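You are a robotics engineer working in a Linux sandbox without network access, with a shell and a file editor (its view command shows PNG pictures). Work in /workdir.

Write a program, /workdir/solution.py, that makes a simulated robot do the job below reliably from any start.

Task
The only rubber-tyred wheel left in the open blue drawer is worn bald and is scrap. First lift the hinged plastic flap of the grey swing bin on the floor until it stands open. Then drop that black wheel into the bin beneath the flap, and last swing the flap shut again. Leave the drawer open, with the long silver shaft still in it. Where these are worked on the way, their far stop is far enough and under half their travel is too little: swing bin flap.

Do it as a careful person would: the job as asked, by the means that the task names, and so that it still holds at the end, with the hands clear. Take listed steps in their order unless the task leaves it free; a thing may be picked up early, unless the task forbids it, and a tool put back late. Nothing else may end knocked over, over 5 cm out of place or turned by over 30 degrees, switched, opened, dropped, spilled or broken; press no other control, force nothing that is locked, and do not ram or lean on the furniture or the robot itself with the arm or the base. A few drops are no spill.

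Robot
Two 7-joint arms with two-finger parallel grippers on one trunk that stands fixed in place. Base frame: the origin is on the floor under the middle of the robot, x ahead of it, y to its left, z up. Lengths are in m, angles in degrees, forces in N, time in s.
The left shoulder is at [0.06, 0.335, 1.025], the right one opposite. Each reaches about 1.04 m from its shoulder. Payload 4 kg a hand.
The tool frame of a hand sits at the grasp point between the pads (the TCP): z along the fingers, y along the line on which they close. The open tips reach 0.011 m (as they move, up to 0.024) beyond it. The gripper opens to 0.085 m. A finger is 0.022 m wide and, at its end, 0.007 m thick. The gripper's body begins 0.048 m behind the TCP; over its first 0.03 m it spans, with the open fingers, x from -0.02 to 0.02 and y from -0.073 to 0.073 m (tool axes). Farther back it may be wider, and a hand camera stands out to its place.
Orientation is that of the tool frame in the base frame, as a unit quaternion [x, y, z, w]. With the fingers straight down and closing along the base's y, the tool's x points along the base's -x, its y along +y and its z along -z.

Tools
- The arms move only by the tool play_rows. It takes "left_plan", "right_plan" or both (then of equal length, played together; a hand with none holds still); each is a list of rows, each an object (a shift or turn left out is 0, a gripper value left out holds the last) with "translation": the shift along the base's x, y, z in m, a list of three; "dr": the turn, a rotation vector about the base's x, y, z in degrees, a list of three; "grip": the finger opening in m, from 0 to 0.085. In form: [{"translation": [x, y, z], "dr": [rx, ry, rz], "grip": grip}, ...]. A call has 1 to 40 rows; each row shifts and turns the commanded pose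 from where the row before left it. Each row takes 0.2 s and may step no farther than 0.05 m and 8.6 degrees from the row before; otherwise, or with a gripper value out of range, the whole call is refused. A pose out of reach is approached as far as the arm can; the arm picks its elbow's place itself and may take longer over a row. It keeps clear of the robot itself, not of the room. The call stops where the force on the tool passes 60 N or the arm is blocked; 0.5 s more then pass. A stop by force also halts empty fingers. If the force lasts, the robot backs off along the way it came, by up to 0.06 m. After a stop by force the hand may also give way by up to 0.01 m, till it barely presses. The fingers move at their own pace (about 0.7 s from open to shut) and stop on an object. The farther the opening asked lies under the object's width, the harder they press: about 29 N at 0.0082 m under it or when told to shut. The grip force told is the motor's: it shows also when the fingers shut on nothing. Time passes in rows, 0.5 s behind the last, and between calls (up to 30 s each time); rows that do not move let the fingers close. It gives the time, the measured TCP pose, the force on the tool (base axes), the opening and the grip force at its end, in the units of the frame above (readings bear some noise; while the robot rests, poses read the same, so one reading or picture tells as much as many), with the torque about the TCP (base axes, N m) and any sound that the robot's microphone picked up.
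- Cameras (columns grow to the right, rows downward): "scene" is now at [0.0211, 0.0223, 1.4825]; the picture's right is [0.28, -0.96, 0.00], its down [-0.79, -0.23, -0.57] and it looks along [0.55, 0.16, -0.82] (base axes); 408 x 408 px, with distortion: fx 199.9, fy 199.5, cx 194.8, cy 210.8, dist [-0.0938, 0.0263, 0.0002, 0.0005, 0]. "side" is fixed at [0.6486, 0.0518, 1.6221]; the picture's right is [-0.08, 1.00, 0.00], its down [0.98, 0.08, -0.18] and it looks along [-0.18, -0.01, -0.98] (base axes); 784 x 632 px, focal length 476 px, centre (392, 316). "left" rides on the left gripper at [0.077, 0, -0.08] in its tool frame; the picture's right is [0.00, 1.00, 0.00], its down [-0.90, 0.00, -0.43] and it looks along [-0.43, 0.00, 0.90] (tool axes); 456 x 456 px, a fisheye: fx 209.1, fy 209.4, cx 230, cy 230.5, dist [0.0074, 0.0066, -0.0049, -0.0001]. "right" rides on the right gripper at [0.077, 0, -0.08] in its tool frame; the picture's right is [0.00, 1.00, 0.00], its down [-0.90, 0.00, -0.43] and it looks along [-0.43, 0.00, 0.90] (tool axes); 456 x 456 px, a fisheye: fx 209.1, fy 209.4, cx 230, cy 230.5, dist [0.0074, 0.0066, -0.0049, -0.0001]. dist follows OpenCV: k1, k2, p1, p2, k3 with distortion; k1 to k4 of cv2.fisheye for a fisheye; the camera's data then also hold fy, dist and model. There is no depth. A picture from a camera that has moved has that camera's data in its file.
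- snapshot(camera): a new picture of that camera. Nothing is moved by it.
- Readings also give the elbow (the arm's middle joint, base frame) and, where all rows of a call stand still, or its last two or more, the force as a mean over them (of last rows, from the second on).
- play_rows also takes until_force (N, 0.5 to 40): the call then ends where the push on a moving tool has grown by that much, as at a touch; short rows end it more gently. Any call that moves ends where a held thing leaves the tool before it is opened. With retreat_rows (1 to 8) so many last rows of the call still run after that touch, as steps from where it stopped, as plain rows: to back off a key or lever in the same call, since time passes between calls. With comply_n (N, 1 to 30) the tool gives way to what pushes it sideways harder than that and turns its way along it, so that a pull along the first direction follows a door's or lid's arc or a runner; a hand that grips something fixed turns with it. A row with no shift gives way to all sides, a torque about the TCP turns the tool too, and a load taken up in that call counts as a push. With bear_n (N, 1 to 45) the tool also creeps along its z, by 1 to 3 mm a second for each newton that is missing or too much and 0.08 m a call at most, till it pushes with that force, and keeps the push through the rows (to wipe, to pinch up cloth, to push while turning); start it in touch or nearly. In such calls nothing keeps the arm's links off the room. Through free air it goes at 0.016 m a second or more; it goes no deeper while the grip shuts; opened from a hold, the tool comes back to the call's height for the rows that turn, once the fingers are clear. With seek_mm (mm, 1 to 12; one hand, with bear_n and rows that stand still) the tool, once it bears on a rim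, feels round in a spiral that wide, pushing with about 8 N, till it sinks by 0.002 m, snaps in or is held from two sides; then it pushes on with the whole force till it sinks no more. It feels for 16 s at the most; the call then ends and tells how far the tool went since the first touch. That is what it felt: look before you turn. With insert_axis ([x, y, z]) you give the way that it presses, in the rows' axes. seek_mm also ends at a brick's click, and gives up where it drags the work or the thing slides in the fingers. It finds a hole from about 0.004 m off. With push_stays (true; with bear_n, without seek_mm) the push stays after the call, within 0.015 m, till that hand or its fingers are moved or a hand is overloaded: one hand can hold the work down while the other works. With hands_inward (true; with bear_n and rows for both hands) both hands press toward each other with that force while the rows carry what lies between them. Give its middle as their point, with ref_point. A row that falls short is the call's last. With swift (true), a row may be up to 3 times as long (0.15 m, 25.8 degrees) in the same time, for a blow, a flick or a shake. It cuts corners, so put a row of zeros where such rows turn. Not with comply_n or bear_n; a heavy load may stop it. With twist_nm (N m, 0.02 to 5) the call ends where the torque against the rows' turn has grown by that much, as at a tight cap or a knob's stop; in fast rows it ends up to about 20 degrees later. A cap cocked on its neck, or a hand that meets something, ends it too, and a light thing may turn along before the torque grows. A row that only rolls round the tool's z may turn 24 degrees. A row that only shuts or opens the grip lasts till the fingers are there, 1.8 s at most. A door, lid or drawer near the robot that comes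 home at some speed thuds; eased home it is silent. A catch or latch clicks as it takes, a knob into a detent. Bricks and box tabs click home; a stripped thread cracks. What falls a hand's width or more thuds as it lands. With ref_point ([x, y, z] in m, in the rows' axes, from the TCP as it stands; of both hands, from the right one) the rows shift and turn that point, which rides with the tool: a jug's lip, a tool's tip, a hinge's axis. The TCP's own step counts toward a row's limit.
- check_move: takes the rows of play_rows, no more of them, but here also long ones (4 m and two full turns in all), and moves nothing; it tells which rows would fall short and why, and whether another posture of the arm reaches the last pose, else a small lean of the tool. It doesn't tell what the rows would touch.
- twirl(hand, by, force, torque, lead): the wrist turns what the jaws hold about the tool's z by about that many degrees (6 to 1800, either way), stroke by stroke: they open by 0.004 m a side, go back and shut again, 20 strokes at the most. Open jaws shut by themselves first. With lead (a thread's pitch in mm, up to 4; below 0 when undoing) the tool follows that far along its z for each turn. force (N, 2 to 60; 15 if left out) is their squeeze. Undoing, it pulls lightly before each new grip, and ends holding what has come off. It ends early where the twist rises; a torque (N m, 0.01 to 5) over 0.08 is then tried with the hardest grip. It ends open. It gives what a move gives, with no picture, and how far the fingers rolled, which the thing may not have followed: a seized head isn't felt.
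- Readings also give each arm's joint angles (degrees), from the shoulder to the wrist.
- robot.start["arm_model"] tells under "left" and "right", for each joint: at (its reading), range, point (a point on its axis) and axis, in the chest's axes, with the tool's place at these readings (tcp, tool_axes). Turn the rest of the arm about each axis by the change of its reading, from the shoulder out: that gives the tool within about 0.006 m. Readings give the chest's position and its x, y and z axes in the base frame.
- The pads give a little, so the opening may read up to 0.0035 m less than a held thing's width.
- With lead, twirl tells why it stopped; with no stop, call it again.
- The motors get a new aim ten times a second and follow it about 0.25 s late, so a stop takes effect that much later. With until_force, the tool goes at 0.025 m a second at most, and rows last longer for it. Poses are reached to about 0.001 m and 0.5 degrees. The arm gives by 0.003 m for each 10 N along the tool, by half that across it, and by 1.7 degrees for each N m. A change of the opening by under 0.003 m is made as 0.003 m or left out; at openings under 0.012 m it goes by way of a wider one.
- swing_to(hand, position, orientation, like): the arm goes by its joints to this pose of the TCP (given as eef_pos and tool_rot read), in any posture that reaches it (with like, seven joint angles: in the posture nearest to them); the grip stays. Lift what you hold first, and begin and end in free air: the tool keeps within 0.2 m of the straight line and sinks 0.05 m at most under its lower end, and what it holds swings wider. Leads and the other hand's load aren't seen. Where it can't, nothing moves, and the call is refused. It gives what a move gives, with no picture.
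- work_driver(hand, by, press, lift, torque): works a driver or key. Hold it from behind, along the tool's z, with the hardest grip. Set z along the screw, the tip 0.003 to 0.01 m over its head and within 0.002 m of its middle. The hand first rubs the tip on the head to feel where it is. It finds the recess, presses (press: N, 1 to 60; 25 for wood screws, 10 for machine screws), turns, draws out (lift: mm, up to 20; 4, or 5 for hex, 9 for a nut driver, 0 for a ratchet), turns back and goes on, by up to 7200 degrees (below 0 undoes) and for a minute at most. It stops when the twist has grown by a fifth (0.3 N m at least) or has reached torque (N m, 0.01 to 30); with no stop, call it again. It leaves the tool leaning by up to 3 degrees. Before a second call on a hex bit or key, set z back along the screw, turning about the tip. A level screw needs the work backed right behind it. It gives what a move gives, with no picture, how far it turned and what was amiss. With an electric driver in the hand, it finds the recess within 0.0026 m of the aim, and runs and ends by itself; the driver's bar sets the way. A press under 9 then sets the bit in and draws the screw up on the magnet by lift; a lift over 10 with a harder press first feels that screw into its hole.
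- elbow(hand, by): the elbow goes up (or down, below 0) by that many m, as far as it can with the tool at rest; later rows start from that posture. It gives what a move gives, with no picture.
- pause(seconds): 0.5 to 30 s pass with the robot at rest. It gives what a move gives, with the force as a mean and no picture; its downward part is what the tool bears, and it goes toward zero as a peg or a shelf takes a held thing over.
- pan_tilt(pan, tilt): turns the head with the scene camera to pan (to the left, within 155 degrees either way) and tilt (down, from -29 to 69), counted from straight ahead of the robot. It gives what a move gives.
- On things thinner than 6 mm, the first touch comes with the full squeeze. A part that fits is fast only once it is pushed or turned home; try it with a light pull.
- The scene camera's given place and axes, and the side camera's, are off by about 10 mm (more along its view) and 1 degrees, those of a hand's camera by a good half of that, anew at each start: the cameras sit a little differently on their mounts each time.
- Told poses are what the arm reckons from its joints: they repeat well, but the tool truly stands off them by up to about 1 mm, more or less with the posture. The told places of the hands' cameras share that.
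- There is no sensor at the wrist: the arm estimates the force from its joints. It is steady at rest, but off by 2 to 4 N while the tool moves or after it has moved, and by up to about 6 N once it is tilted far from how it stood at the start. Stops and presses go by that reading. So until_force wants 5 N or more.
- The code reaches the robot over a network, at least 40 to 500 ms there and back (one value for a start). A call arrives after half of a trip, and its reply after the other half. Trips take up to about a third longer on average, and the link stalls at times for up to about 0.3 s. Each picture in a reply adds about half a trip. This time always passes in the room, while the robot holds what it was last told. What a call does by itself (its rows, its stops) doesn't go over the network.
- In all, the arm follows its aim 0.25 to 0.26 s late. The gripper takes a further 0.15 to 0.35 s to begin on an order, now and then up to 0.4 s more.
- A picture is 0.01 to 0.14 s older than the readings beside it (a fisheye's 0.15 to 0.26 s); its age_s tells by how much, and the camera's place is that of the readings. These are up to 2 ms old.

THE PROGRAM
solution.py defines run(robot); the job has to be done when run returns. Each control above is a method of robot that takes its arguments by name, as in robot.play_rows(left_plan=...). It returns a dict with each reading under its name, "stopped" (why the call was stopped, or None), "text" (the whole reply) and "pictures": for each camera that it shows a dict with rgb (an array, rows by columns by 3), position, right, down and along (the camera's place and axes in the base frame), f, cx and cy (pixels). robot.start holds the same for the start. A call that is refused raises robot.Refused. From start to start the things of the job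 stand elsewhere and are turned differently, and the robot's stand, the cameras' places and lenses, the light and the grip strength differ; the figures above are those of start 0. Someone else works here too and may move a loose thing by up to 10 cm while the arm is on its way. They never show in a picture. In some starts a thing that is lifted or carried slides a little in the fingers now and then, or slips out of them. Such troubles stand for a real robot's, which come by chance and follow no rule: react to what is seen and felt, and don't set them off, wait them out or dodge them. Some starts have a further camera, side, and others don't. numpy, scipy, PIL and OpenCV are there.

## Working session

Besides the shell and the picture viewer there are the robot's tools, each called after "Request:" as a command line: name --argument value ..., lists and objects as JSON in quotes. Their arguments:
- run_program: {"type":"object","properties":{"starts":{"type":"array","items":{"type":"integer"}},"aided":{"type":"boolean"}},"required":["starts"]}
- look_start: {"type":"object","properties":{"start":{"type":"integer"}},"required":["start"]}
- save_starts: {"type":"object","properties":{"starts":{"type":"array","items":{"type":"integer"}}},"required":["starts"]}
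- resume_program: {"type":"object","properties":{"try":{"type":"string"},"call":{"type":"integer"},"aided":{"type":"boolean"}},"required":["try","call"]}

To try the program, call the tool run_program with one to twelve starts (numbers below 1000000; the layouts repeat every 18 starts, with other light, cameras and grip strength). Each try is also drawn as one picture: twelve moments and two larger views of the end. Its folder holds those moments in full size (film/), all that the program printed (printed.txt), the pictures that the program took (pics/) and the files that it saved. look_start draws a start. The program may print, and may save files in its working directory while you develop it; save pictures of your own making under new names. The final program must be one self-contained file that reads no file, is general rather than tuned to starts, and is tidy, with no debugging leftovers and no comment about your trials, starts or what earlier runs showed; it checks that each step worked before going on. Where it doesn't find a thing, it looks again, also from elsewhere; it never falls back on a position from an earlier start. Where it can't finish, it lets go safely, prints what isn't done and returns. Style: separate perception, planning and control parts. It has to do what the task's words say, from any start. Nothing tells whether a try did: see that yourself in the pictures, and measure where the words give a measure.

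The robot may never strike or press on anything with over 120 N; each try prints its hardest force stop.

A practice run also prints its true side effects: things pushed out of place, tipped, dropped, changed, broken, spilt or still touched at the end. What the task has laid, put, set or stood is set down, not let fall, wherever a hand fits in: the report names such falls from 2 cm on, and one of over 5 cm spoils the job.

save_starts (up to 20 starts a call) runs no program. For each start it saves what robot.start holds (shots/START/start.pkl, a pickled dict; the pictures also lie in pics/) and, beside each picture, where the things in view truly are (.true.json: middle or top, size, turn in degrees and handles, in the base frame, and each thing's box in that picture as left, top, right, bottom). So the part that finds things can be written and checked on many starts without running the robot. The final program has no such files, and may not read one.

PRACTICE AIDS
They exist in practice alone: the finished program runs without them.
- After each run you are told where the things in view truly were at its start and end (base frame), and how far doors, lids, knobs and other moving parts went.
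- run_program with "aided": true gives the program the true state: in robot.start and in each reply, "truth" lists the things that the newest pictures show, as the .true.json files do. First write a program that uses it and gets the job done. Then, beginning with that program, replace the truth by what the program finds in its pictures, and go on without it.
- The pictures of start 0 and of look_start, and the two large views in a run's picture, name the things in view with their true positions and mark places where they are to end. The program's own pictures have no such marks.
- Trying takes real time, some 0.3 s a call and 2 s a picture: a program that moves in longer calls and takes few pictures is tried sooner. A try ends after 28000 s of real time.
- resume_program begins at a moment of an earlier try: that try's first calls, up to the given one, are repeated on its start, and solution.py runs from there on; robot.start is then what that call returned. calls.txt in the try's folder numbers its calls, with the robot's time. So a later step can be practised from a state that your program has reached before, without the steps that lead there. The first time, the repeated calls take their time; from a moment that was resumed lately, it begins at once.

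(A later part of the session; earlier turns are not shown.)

```bash
cd /workdir && cat parts/0_head.py parts/1_shapes.py parts/3_planning.py
```

```text
"""Throws the bald wheel from the open drawer into the swing bin.

The flap is lifted by its tab or its edge, the wheel is carried over and dropped in, and the flap is pushed shut.
Parts: shapes of the things, perception, planning, control, and the job that ties them together.
Lengths are in m and angles in radians, unless a name says otherwise.
"""
from copy import copy
from dataclasses import astuple, dataclass, replace
from itertools import pairwise, product

import cv2
import numpy as np
from scipy.linalg import block_diag
from scipy.ndimage import binary_erosion, gaussian_filter, label, map_coordinates
from scipy.spatial.transform import Rotation

HANDS = ("left", "right")
EX, EY, UP = np.eye(3)
DEG = np.pi / 180


class Failure(Exception):
    """A step that could not be done."""


class Doubt(Exception):
    """A step that may or may not have worked, and that can't be tried again."""


def unit(v):
    v = np.asarray(v, float)
    return v / np.maximum(np.linalg.norm(v, axis=-1, keepdims=True), 1e-12)


def vectors(x, y, z):
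    return np.stack(np.broadcast_arrays(x, y, z), -1).astype(float)


def grid(*values):
    """Every combination of the values, as one flat array for each of them."""
    return [g.ravel() for g in np.meshgrid(*values, indexing="ij")]


def degrees(first, last, step):
    """Evenly spaced angles, given in degrees, with the last one included."""
    return np.radians(np.arange(first, last + step / 2, step))


def turn(axis, angle):
    """Rotation matrices about one unit axis, for any array of angles."""
    skew = np.cross(np.eye(3), axis)
    angle = np.asarray(angle, float)[..., None, None]
    return np.eye(3) + np.sin(angle) * skew + (1 - np.cos(angle)) * (skew @ skew)


def apply(rot, v):
    return (rot @ np.asarray(v, float)[..., None])[..., 0]


def rotation_between(start, goal):
    """Rotation vectors, in base axes, that take the frames `start` to the frames `goal`."""
    step = goal @ np.swapaxes(start, -1, -2)
    vector = Rotation.from_matrix(step.reshape(-1, 3, 3)).as_rotvec()
    return vector.reshape(step.shape[:-1])


def tool_frame(along, closing):
    """Tool axes for fingers that point `along` and close as nearly as they can along `closing`."""
    z = unit(along)
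    y = unit(closing - z * np.sum(closing * z, -1, keepdims=True))
    return np.stack([np.cross(y, z), y, z], -1)


def box_distance(points, low, high):
    beyond = np.maximum(np.asarray(low) - points, points - np.asarray(high))
    return np.linalg.norm(np.maximum(beyond, 0), axis=-1) + np.minimum(beyond.max(-1), 0)


# ======================================================================================================================
# Shapes
# ======================================================================================================================

FULL_OPENING = 0.085
PAD_HALF_WIDTH, PAD_THICKNESS = 0.011, 0.0067


@dataclass(frozen=True)
class Placed:
    """A thing that stands upright, with a frame of its own on the floor."""
    x: float
    y: float
    yaw: float

    @property
    def axes(self):
        return turn(UP, self.yaw)

    def to_base(self, points):
        return np.asarray(points, float) @ self.axes.T + [self.x, self.y, 0]

    def to_own(self, points):
        return (np.asarray(points, float) - [self.x, self.y, 0]) @ self.axes


@dataclass(frozen=True)
class Ledge:
    """A flat strip of the shut flap that runs along the hinge. It reaches `out` from its root; `face` is its top."""
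    part: str
    root: np.ndarray
    out: np.ndarray
    half_length: float
    width: float = 0.0186
    half_thickness: float = 0.002

    @property
    def face(self):
        return np.cross(self.out, EX)

    def at(self, along, out):
        """Points of the strip, by their distances along the hinge and out from the root."""
        return self.root + np.asarray(along)[..., None] * EX + np.asarray(out)[..., None] * self.out

    def distance(self, points):
        own = (points - self.root) @ np.column_stack([EX, self.out, self.face])
        corner = np.array([self.half_length, self.width, self.half_thickness])
        return box_distance(own, corner * [-1, 0, -1], corner)


@dataclass(frozen=True)
class Bin(Placed):
    """The swing bin. Its x runs along the hinge and its tab is on the -y side; `angle` is how far the flap is up."""
    angle: float = 0.0

    HINGE = np.array([0, 0, 0.484])
    TRAVEL = 62 * DEG
    FLAP_END, FLAP_EDGE = 0.1315, 0.1093
    ARCH_IN, ARCH_OUT = 0.1352, 0.156
    RIM_OUT, RIM_HEIGHT = 0.1277, 0.398
    SLOT_MIDDLE = 0.062
    TAB = Ledge("tab", np.array([0, -0.083, 0.4457]), unit([0, -0.799, 0.602]), 0.037)
    LIP = Ledge("flap", np.array([0, -0.1004, 0.4166]), unit([0, -0.43, -0.903]), FLAP_END, half_thickness=0.001)

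    def half_turned(self):
        """The bin that looks the same but for having its tab on the other side."""
        return replace(self, yaw=self.yaw + np.pi, angle=-self.angle)

    def is_near(self, bin_, distance=0.005):
        """Whether no part of the hood or the flap is much farther than `distance` from where it is on `bin_`."""
        return (np.hypot(self.x - bin_.x, self.y - bin_.y) < distance
                and 0.15 * max(abs(self.yaw - bin_.yaw), abs(self.angle - bin_.angle)) < distance)

    @staticmethod
    def flap_profile(y):
        """Height and slope of the shut flap's outer face."""
        return 0.4897 - 4.76 * y ** 2 - 234 * y ** 4, -9.52 * y - 936 * y ** 3

    @staticmethod
    def arch_profile(y):
        return 0.4949 - 3.72 * y ** 2 - 290 * y ** 4, -7.44 * y - 1160 * y ** 3

    @classmethod
    def swung(cls, points, angle):
        """Where points of the shut flap are once it is up by `angle`."""
        return apply(turn(EX, -np.asarray(angle)), points - cls.HINGE) + cls.HINGE

    @staticmethod
    def _above(profile, y, z, edge):
        """Distance from a vault, below 0 inside of it."""
        foot = np.clip(y, -edge, edge)
        for _ in range(3):
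            height, slope = profile(foot)
            foot = np.clip(foot + 0.6 * (y - foot + (z - height) * slope) / (1 + slope ** 2), -edge, edge)
        height, slope = profile(foot)
        return np.hypot(y - foot, z - height) * np.where((z < height - slope * (foot - y)) & (abs(y) < edge), -1, 1)

    def distance(self, points, angle=None, without=None):
        """Distance of base-frame points from the bin's body, flap and tab; one of these may be left out."""
        own = self.to_own(points)
        x, y, z = abs(own[..., 0]), own[..., 1], own[..., 2]
        side = vectors(x, abs(y), z)
        walls = box_distance(side, [0, self.FLAP_EDGE, 0], [0.16, 0.13, self.RIM_HEIGHT + 0.004])
        inside = box_distance(side, [0, 0, 0], [0.16, 0.13, 0.33])
        arches = np.maximum(self._above(self.arch_profile, y, np.maximum(z, 0.42), 0.116),
                            np.maximum(self.ARCH_IN - x, x - 0.16))
        shut = self.swung(own, -np.asarray(self.angle if angle is None else angle))
        parts = {"body": np.minimum.reduce([walls, inside, arches]),
                 "flap": np.hypot(self._above(self.flap_profile, shut[..., 1], shut[..., 2], self.FLAP_EDGE),
                                  np.maximum(x - self.FLAP_END, 0)),
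                 "tab": self.TAB.distance(shut)}
        return np.minimum.reduce([distance for part, distance in parts.items() if part != without])

    def blocks(self, points):
        """Whether base-frame points lie in the material of the bin or just under the flap's face."""
        own = self.to_own(points)
        x, y, z = abs(own[..., 0]), abs(own[..., 1]), own[..., 2]
        shut = self.swung(own, -self.angle)
        under = self.flap_profile(shut[..., 1])[0] - shut[..., 2]
        flap = (x < self.FLAP_END - 0.001) & (abs(shut[..., 1]) < self.FLAP_EDGE) & (under > 0.001) & (under < 0.015)
        arches = (x > self.ARCH_IN + 0.001) & (x < self.ARCH_OUT) & (z < self.arch_profile(y)[0] - 0.001)
        return flap | arches | ((x < self.ARCH_OUT) & (y < self.RIM_OUT - 0.002) & (z < self.RIM_HEIGHT - 0.003))


@dataclass(frozen=True)
class Drawer(Placed):
    """The open drawer with the bench behind it. Its origin is under the middle of its front; x runs inward."""
    pulled_out: float = 0.28

    BOTTOM, FLOOR, SIDE_TOP, TOP = 0.66, 0.689, 0.777, 0.7865
    BENCH_UNDERSIDE, BENCH_TOP = 0.822, 0.855
    FRONT_THICKNESS, FRONT_HALF = 0.0192, 0.261
    INNER_FRONT, INNER_HALF, OUTER_HALF = 0.031, 0.2475, 0.2567

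    def distance(self, points, without=None):
        """Distance of base-frame points from the drawer and the bench; the drawer's floor may be left out."""
        own = self.to_own(points)
        own[..., 1] = abs(own[..., 1])
        edge = self.pulled_out
        boxes = {"front": ([0, 0, self.BOTTOM], [self.FRONT_THICKNESS, self.FRONT_HALF, self.TOP]),
                 "handle": ([-0.04, 0, 0.714], [0, 0.08, 0.734]),
                 "front wall": ([0, 0, 0.675], [self.INNER_FRONT, self.OUTER_HALF, self.SIDE_TOP]),
                 "sides": ([0, self.INNER_HALF, 0.675], [1, self.OUTER_HALF, self.SIDE_TOP]),
                 "floor": ([0, 0, 0.675], [1, self.OUTER_HALF, self.FLOOR]),
                 "bench top": ([edge, 0, self.BENCH_UNDERSIDE], [2, 2, self.BENCH_TOP]),
                 "rail": ([edge + 0.02, 0, 0.79], [2, 2, self.BENCH_TOP]),
                 "other drawers": ([edge + 0.02, self.INNER_HALF, 0], [2, 2, self.BENCH_TOP]),
                 "other handles": ([edge - 0.018, 0.4, 0.71], [2, 2, 0.735]),
                 "shelf": ([edge + 0.02, 0, 0], [2, 2, self.BOTTOM]),
                 "things on the bench": ([edge + 0.12, 0, 0], [2, 2, 1.05])}
        return np.minimum.reduce([box_distance(own, *box) for part, box in boxes.items() if part != without])

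    def blocks(self, points):
        return self.distance(points) < -0.001

    def outline(self):
        """Points that span the part of the drawer that sticks out."""
        return self.to_base(vectors(*grid(np.linspace(-0.005, self.pulled_out + 0.02, 8),
                                          np.linspace(-0.265, 0.265, 11), (self.BOTTOM, self.TOP))))


@dataclass(frozen=True)
class Wheel:
    """The wheel, lying flat in the drawer."""
    x: float
    y: float

    RADIUS, WIDTH, SHOULDER = 0.035, 0.027, 0.005

    @property
    def centre(self):
        return np.array([self.x, self.y, Drawer.FLOOR + self.WIDTH / 2])

    def blocks(self, points):
        return np.zeros(points.shape[:-1], bool)


def tip_reach(opening):
    """How far the fingertips stand beyond the TCP: they swing forward on their links as they close."""
    return np.sqrt(0.057 ** 2 - (opening / 2 - 0.006) ** 2) - 0.0328


def tip_middle(opening):
    """How far beyond the TCP the middle of the pads' last, square piece lies."""
    return tip_reach(opening) - PAD_HALF_WIDTH


FINGER_SPHERES = 16
SHUT_TIP_BOXES = np.array([[[-0.011, -PAD_THICKNESS, -0.0265], [0.011, PAD_THICKNESS, 0.011]],     # from their middle
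                           [[-0.007, -0.013, -0.03], [0.007, 0.013, 0.002]]])


def hand_spheres(opening, held=None):
    """The hand as spheres (x, y, z, radius) in the tool frame; the first FINGER_SPHERES are the fingers.

    `held` is the centre of the wheel, where the hand holds it.
    """
    tip, gap, share = tip_reach(opening), opening / 2, opening / FULL_OPENING
    spheres = [(x, side * (gap + 0.0035), tip - back, 0.0037)
               for side, x, back in product((-1, 1), (-0.008, 0.008), (0.003, 0.013, 0.024))]
    spheres += [(0, side * (gap + 0.008), tip - back, 0.007) for side, back in product((-1, 1), (0.013, 0.026))]
    for side in (-1, 1):
        spheres += [(x, side * (gap + 0.011), tip - 0.045, 0.012) for x in (-0.007, 0.007)]
        spheres += [(0, side * (0.035 + 0.03 * share), -0.043, 0.016),
                    (0, side * (0.052 + 0.011 * share), -0.063 - 0.02 * share, 0.016),
                    (0, side * 0.02, -0.072, 0.025),
                    (-0.042, side * 0.008, -0.096, 0.019), (-0.042, side * 0.008, -0.115, 0.019),
                    (0.056, side * 0.03, -0.158, 0.022)]
    spheres += [(0.087, 0, -0.102, 0.022), (0.055, 0, -0.12, 0.015), (0.056, 0, -0.158, 0.022)]
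    spheres += [(0, 0, -back, 0.042) for back in (0.128, 0.16, 0.195, 0.23, 0.265)]
    return np.array(spheres if held is None else spheres + [(*held, Wheel.RADIUS)])


def placed_spheres(position, rot, spheres):
    return position[..., None, :] + spheres[:, :3] @ np.swapaxes(rot, -1, -2)


def in_sight(eye, points, *things):
    """Whether the lines from `points` to `eye` pass all the things."""
    length = np.linalg.norm(eye - points, axis=-1, keepdims=True)
    steps = np.minimum(np.r_[0.005:0.15:0.004, 0.15:0.6:0.012], length)
    line = points[..., None, :] + steps[..., None] * unit(eye - points)[..., None, :]
    clear = np.ones(line.shape[:-2], bool)
    for thing in filter(None, things):
        clear &= ~thing.blocks(line).any(-1)
    return clear


# ======================================================================================================================
# Planning
# ======================================================================================================================

WRIST_BACK, WRIST_REACH = 0.31, 0.736           # from the TCP to the wrist; from the shoulder to the wrist, at the most
SWING_STEPS = 7                                 # poses along the flap's arc
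NO_SPHERES = np.zeros((0, 4))


class Arm:
    """Kinematics of one arm, for whole arrays of postures at once."""

    def __init__(self, hand, readings):
        model, chest, chest_axes = readings["arm_model"][hand], readings["chest position"], readings["chest axes"]
        self.hand = hand
        self.zero = np.radians(model["at"])
        self.low, self.high = np.radians(model["range"]).T
        self.points = np.array(model["point"]) @ chest_axes + chest
        self.axes = unit(np.array(model["axis"]) @ chest_axes)
        self.tcp = np.array(model["tcp"]) @ chest_axes + chest
        self.tool = Rotation.from_matrix((np.array(model["tool_axes"]) @ chest_axes).T).as_matrix()
        self.shoulder = self.points[1]

    def forward(self, q):
        """TCP, tool axes, and each joint's point and axis."""
        rot, shift, points, axes = np.eye(3), np.zeros(q.shape[:-1] + (3,)), [], []
        for i in range(7):
            points.append(shift + rot @ self.points[i])
            rot = rot @ turn(self.axes[i], q[..., i] - self.zero[i])
            axes.append(rot @ self.axes[i])
            shift = points[-1] - rot @ self.points[i]
        return shift + rot @ self.tcp, rot @ self.tool, np.stack(points, -2), np.stack(axes, -2)

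    def solve(self, position, rot, q, rounds):
        """The postures near `q` that reach the poses, and by how much they miss them."""
        q = q.copy()
        for done in range(rounds + 1):
            tcp, tool, points, axes = self.forward(q)
            error = np.concatenate([position - tcp, 0.3 * rotation_between(tool, rot)], -1)
< truncated lines 346-446 >
...ion[middle]) @ self.rot[middle]

    def carried(self, before, after):
        """The same path on a thing that has moved a little."""
        return replace(self, position=after.to_base(before.to_own(self.position)),
                       rot=after.axes @ before.axes.T @ self.rot)


def cheapest(plans):
    return min(filter(None, plans), key=lambda plan: plan.cost, default=None)


def shortfall(value, wanted):
    """A cost that is 0 where `value` is as large as wanted, and endless where under a fifth of that is left."""
    missing = np.clip(1 - value / wanted, 0, None)
    return np.where(missing > 0.8, np.inf, 4 * missing ** 2)


def hand_cost(scene, strokes, chosen):
    """The cost of how near the hand comes to things."""
    spheres = hand_spheres(strokes.opening, strokes.held)
    centres = placed_spheres(strokes.position[chosen], strokes.rot[chosen], spheres)
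    flap = None if strokes.flap is None else strokes.flap[:, None]
    split = FINGER_SPHERES if strokes.touches else 0
    close, other = (d - spheres[split:, 3] for d in scene.distance(centres[:, :, split:], flap))
    close, other = close.min((1, 2)), other.min((1, 2))
    if split:
        fingers = [d - spheres[:split, 3] for d in scene.distance(centres[:, :, :split], flap, strokes.touches)]
        close = np.minimum(close, fingers[0].min((1, 2)) * (4 if strokes.touches == "tab" else 1.5))
        other = np.minimum(other, fingers[1].min((1, 2)) * 2)
    return shortfall(close, 0.012) + shortfall(other, 0.024)


def arm_cost(arm, scene, position, rot, q):
    """Follows each tool path from its first posture `q`; the cost counts reach, joint ends, nearness and effort."""
    path, misses = [], []
    for k in range(position.shape[1]):
        q, miss = arm.solve(position[:, k], rot[:, k], q, 5)
        path.append(q)
        misses.append(miss)
    path = np.stack(path, 1)
    centres, radii = arm.link_spheres(path)
    room = (np.minimum(*scene.distance(centres)) - radii).min((1, 2))
    to_end = np.minimum(path - arm.low, arm.high - path).min(1)
    swing = abs(np.diff(path, axis=1)).max((1, 2), initial=0)
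    cost = (np.where(np.max(misses, 0) < 0.002, 0, np.inf) + shortfall(room, 0.05)
            + shortfall(to_end.min(1), 20 * DEG) + shortfall(to_end[:, 3] - 10 * DEG, 35 * DEG)
            + shortfall(70 * DEG - swing, 45 * DEG) + 0.1 * path[:, 0, 2] ** 2)
    return cost, path[:, 0]


def best_plan(arm, scene, strokes, posture_now, tries=120):
    """The cheapest stroke of a family that the arm can follow, or None."""
    wrist = np.linalg.norm(strokes.position - WRIST_BACK * strokes.rot[..., 2] - arm.shoulder, axis=-1).max(1)
    cost = strokes.cost + shortfall(WRIST_REACH - wrist, 0.015) + shortfall(WRIST_REACH + 0.034 - wrist, 0.08)
    chosen = np.flatnonzero(np.isfinite(cost))
    for first in range(0, len(chosen), 150):
        cost[chosen[first:first + 150]] += hand_cost(scene, strokes, chosen[first:first + 150])
    chosen = np.argsort(cost)[:min(tries, np.isfinite(cost).sum())]
    if not len(chosen):
        return None
    q = arm.postures(strokes.position[chosen, 0], strokes.rot[chosen, 0])
    chosen = np.repeat(chosen, q.shape[1])
    extra, q = arm_cost(arm, scene, strokes.position[chosen], strokes.rot[chosen], q.reshape(-1, 7))
    total = cost[chosen] + extra + 0.04 * abs(q - posture_now).sum(1)
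    best = np.argmin(total)
    if np.isfinite(total[best]):
        return Plan(arm.hand, strokes.position[chosen[best]], strokes.rot[chosen[best]], q[best], total[best], strokes)
    return None


def tip_depth(rot, normal, half_thickness=0.0):
    """How far the fingertip's outermost corner stands out toward -normal, from the tip's middle."""
    return abs(apply(np.swapaxes(rot, -1, -2), normal)) @ [PAD_HALF_WIDTH, half_thickness, PAD_HALF_WIDTH]


def leaning_frames(heading, lean, roll):
    """Tool axes with the wrist leaning toward `heading`; at roll 0 the jaws are level and the camera is on top."""
    back = vectors(np.sin(lean) * np.cos(heading), np.sin(lean) * np.sin(heading), np.cos(lean))
    return tool_frame(-back, vectors(-np.sin(heading), np.cos(heading), 0)) @ turn(UP, roll)


def flap_strokes(bin_, goal, middle, rot, away, cost, opening, touches):
    """Strokes from fingertip poses that are given on the shut flap and ride with it to the angle `goal`.

    Before and after them come a pose that stands off by `away`, and one that is farther back along the fingers.
    """
    order = np.r_[0, 0, :SWING_STEPS, -1, -1]
    angles = np.linspace(bin_.angle, goal, SWING_STEPS)[order]
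    position, rot = (middle - rot[..., 2] * tip_middle(opening))[:, order], rot[:, order]
    position[:, [0, 1, -2, -1]] += away
    position[:, [0, -1]] -= 0.05 * rot[..., 2][:, [0, -1]]
    return Strokes(bin_.to_base(Bin.swung(position, angles)), bin_.axes @ turn(EX, -angles) @ rot,
                   cost, opening, touches, angles)


def pinch_strokes(bin_, goal):
    """Lifts the flap with the tab pinched by its two ends, so that it can turn between the pads as on an axle."""
    tab, held = Bin.TAB, 0.013
    lean, slip, side = grid(degrees(-75, 30, 7.5), np.linspace(-0.5, 1, 10) * (goal - bin_.angle), (-1, 1))
    lean = lean[:, None] + slip[:, None] * np.linspace(0, 1, SWING_STEPS)
    rot = tool_frame(np.sin(lean)[..., None] * tab.face - np.cos(lean)[..., None] * tab.out, side[:, None, None] * EX)
    beyond = (tip_depth(rot[:, 0], tab.out) + 0.005 - held)[:, None] * tab.out
    middle = tab.root + held * tab.out + apply(rot, apply(np.swapaxes(rot[:, 0], -1, -2), beyond)[:, None])
    middle -= rot[..., 2] * (tip_reach(2 * tab.half_length) - tip_reach(FULL_OPENING))
    return flap_strokes(bin_, goal, middle, rot, 0, 0.3 * slip ** 2 + 0.3 * lean[:, 0] ** 2, FULL_OPENING, "tab")


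def rise_to_touch(middle, rot, way, points):
    """How far the shut fingertips can move along `way` till they meet one of the points."""
    own, own_way, rises = (points - middle[..., None, :]) @ rot, (way @ rot)[..., None, :] + 1e-9, []
    for low, high in SHUT_TIP_BOXES:
        near, far = np.sort([(own - low) / own_way, (own - high) / own_way], axis=0)
        rises.append(np.where(near.max(-1) < far.min(-1), near.max(-1), 1).min(-1))
    return np.minimum(*rises)


def hook_strokes(bin_, goal, ledge=Bin.TAB):
    """Lifts the flap with the shut fingertips under a ledge of it, at its middle or from either end."""
    heading, lean, roll, follow, end = grid(degrees(0, 345, 15), degrees(15, 85, 10), degrees(0, 270, 90),
                                            (0, 0.5, 1), (-1, 0, 1))
    angles = np.linspace(bin_.angle, goal, SWING_STEPS)
    rot = (turn(EX, angles - follow[:, None] * (angles - bin_.angle))
           @ (bin_.axes.T @ leaning_frames(heading, lean, roll))[:, None])
    back = -rot[..., 2]
    usable = (((back @ ledge.face).max(1) < np.where(end * back[:, 0, 0] > 0.5, 0.55, 0.2))
              & ((back @ ledge.out).min(1) > -0.3))
    rot, along = rot[usable], (end[usable] * (ledge.half_length - 0.01))[:, None, None]
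    middle = ledge.root + along * EX + (tip_depth(rot, ledge.out, PAD_THICKNESS) + 0.004)[..., None] * ledge.out
    rises = []
    for shrink in (0, 0.004):
        x, out = grid(np.linspace(-0.03, 0.03, 7), (0.005, 0.01, ledge.width - shrink))
        x = np.clip(along + x, shrink - ledge.half_length, ledge.half_length - shrink)
        underside = ledge.root + x[..., None] * EX + out[:, None] * ledge.out - ledge.half_thickness * ledge.face
        rises.append(rise_to_touch(middle, rot, ledge.face, underside))
    glancing = np.max(rises[1] - rises[0], 1) / 0.004
    cost = 0.7 + 2 * glancing ** 2 + np.where((glancing < 0.8) & (abs(rises[0]).max(1) < 0.022), 0, np.inf)
    middle += rises[0][..., None] * ledge.face
    return flap_strokes(bin_, goal, middle, rot, -0.008 * ledge.face, cost, 0.0, ledge.part)


def lip_strokes(bin_, goal):
    return hook_strokes(bin_, goal, Bin.LIP)


def push_strokes(bin_, goal):
    """Pushes the raised half of the flap down with the shut fingertips."""
    heading, lean, roll, along = grid(degrees(0, 340, 20), np.radians([10, 25, 40, 55, 65, 78]), degrees(0, 270, 90),
                                      (-0.105, -0.075, 0, 0.075, 0.105))
    spot = np.where(along == 0, -0.058, -0.072)
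    height, slope = Bin.flap_profile(spot)
    normal = unit(vectors(0, -slope, 1))[:, None]
    rot = (turn(EX, np.linspace(bin_.angle, goal, SWING_STEPS))
           @ (bin_.axes.T @ leaning_frames(heading, lean, roll))[:, None])
    middle = vectors(along, spot, height)[:, None] + normal * tip_depth(rot, normal, PAD_THICKNESS)[..., None]
    squareness = np.sum(-rot[..., 2] * normal, -1).min(1)
    cost = np.where(squareness > 0.15, (1 - squareness) ** 2 + 2 * abs(along), np.inf)
    return flap_strokes(bin_, goal, middle, rot, 0.012 * normal, cost, 0.0, "flap")


def floor_strokes(grasp, rot, cost):
    """Ways down to a pose on the drawer's floor and up again."""
    above = grasp + 0.045 * (UP - rot[..., 2])
    position = np.stack([above, grasp + 0.02 * UP, grasp, grasp + 0.02 * UP, above], 1)
    return Strokes(position, np.repeat(rot[:, None], 5, 1), cost, FULL_OPENING, "floor")


def pick_strokes(wheel):
    """Takes the wheel with the pads on its tread."""
    heading, lean, roll = grid(degrees(0, 350, 10), degrees(0, 60, 7.5), (0, np.pi))
    rot = leaning_frames(heading, lean, roll)
    raised = tip_depth(rot, UP) + 0.004 - Wheel.WIDTH / 2
    middle = wheel.centre + raised[:, None] * UP + 0.004 * rot[..., 2] * [1, 1, 0]
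    return floor_strokes(middle - rot[..., 2] * tip_middle(2 * Wheel.RADIUS), rot, 0.6 * lean ** 2)


def lay_strokes(spot, held, rot_when_flat):
    """Lays the wheel down on a spot, flat or a little tilted, with the hand turned any way about the upright."""
    heading, tilt = grid(degrees(0, 350, 10), degrees(-20, 20, 10))
    rot = turn(UP, heading) @ rot_when_flat @ turn(EY, tilt)
    raised = (Wheel.RADIUS - Wheel.SHOULDER) * abs(np.sin(tilt))
    return floor_strokes(spot.centre + raised[:, None] * UP - rot @ held, rot, 4 * tilt ** 2)


def drop_strokes(bin_, held):
    """Holds the wheel in the bin's mouth, beside the raised flap, and draws the open hand out again."""
    heading, lean, roll, along, height = grid(degrees(0, 345, 15), np.radians([0, 15, 30, 45, 55, 65]),
                                              (0, np.pi), (-0.06, 0, 0.06), (0.42, 0.45, 0.48, 0.51))
    rot = leaning_frames(heading, lean, roll)
    release = bin_.to_base(vectors(along, Bin.SLOT_MIDDLE, height)) - rot @ held
    above = release + (0.57 - height)[:, None] * UP - 0.02 * rot[..., 2]
    position = np.stack([above, (above + release) / 2, release], 1)
    return Strokes(position, np.repeat(rot[:, None], 3, 1), 6 * (height - 0.42) + 2 * abs(along), held=held)


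def look_strokes(sample, scene, marks, distance, avoid, held):
    """Poses from which the camera of the view `sample` sees the `marks`, and that are not near the eyes in `avoid`."""
    heading, tilt, farther = grid(degrees(0, 330, 30), degrees(4, 64, 12), (1, 1.2))
    toward = leaning_frames(heading, tilt, 0)
    eye = marks.mean(0) - (distance * farther)[:, None] * toward[..., 2]
    in_line = np.array([in_sight(place, marks, scene.drawer, scene.bin) for place in eye])
    seen_before = sum(np.exp(-np.sum((eye - place) ** 2, 1) / 0.1 ** 2) for place in avoid)
    tool, tool_rot = sample.tool
    camera = toward[:, None] @ turn(UP, degrees(0, 315, 45)) @ turn(EX, -14 * DEG)
    rot = camera @ sample.axes.T @ tool_rot
    position = eye[:, None] - rot @ ((sample.position - tool) @ tool_rot)
    shown = in_line[:, None] & sample.shows((marks - position[..., None, :]) @ rot @ tool_rot.T + tool)
    cost = 6 * (1 - shown.mean(-1)) + (1.2 * tilt ** 2 + farther - 1 + 3 * seen_before)[:, None]
    return Strokes(position.reshape(-1, 1, 3), rot.reshape(-1, 1, 3, 3), cost.ravel(), held=held)


class Route:
    """Finds a way through the arm's joint space on which every part of it keeps a margin.

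    Near either end, where the hand may be close to its work, a part only has to gain room as it moves away.
    """

    def __init__(self, arm, scene, hand, start, goal, margin):
        self.arm, self.scene, self.hand, self.start, self.goal, self.margin = arm, scene, hand, start, goal, margin
        self.end_centres, self.end_room = self._room(np.stack([start, goal]))

    def _room(self, q):
        centres, radii = self.arm.spheres(q, self.hand)
        room = np.minimum(*self.scene.distance(centres))
        upper_arm = np.linalg.norm(centres[:, 9:, None] - centres[:, None, :3], axis=-1).min(-1) - 0.06
        room[:, 9:] = np.minimum(room[:, 9:], upper_arm)
        return centres, room - radii

    def is_free(self, first, last):
        centres, room = self._room(np.linspace(first, last, 2 + int(np.linalg.norm(last - first) / (2.5 * DEG))))
        gone = np.linalg.norm(centres[:, None] - self.end_centres, axis=-1)
        return np.all(room >= np.minimum(self.margin, (self.end_room - 0.003 + 0.2 * gone).min(1)))

    def _sample(self, rng, spread):
        q = self.start + rng.random() * (self.goal - self.start) + spread * rng.normal(size=7)
        q[1] -= spread * rng.random()
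        return np.clip(q, self.arm.low + 5 * DEG, self.arm.high - 5 * DEG)

    def _shortened(self, path, rng):
        for _ in range(25 * (len(path) > 2)):
            i, j = np.sort(rng.choice(len(path) - 1, 2, replace=False))
            first, last = (path[k] + rng.random() * (path[k + 1] - path[k]) for k in (i, j))
            if self.is_free(first, last):
                path = path[:i + 1] + [first, last] + path[j + 1:]
        kept = [0]
        while kept[-1] < len(path) - 1:
            ahead = range(len(path) - 1, kept[-1] + 1, -1)
            kept.append(next((j for j in ahead if self.is_free(path[kept[-1]], path[j])), kept[-1] + 1))
        return [path[i] for i in kept]

    def find(self, rng, rounds=400):
        """Postures from the start to the goal with free straight lines between them, or None. Grows two trees."""
        if self.is_free(self.start, self.goal):
            return [self.start, self.goal]
        trees = [[[self.start]], [[self.goal]]]
        for done in range(rounds):
            grown, other = trees[done % 2], trees[1 - done % 2]
            sample = self._sample(rng, (12 + 0.1 * done) * DEG)
            branch = min(grown, key=lambda path: np.linalg.norm(path[-1] - sample))
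            step = sample - branch[-1]
            q = branch[-1] + step * min(1, rng.uniform(8, 40) * DEG / np.linalg.norm(step))
            if self.is_free(branch[-1], q):
                grown.append(branch + [q])
                meeting = min(other, key=lambda path: np.linalg.norm(path[-1] - q))
                if self.is_free(q, meeting[-1]):
                    path = grown[-1] + meeting[::-1]
                    return self._shortened(path[::-1] if done % 2 else path, rng)
        return None
```

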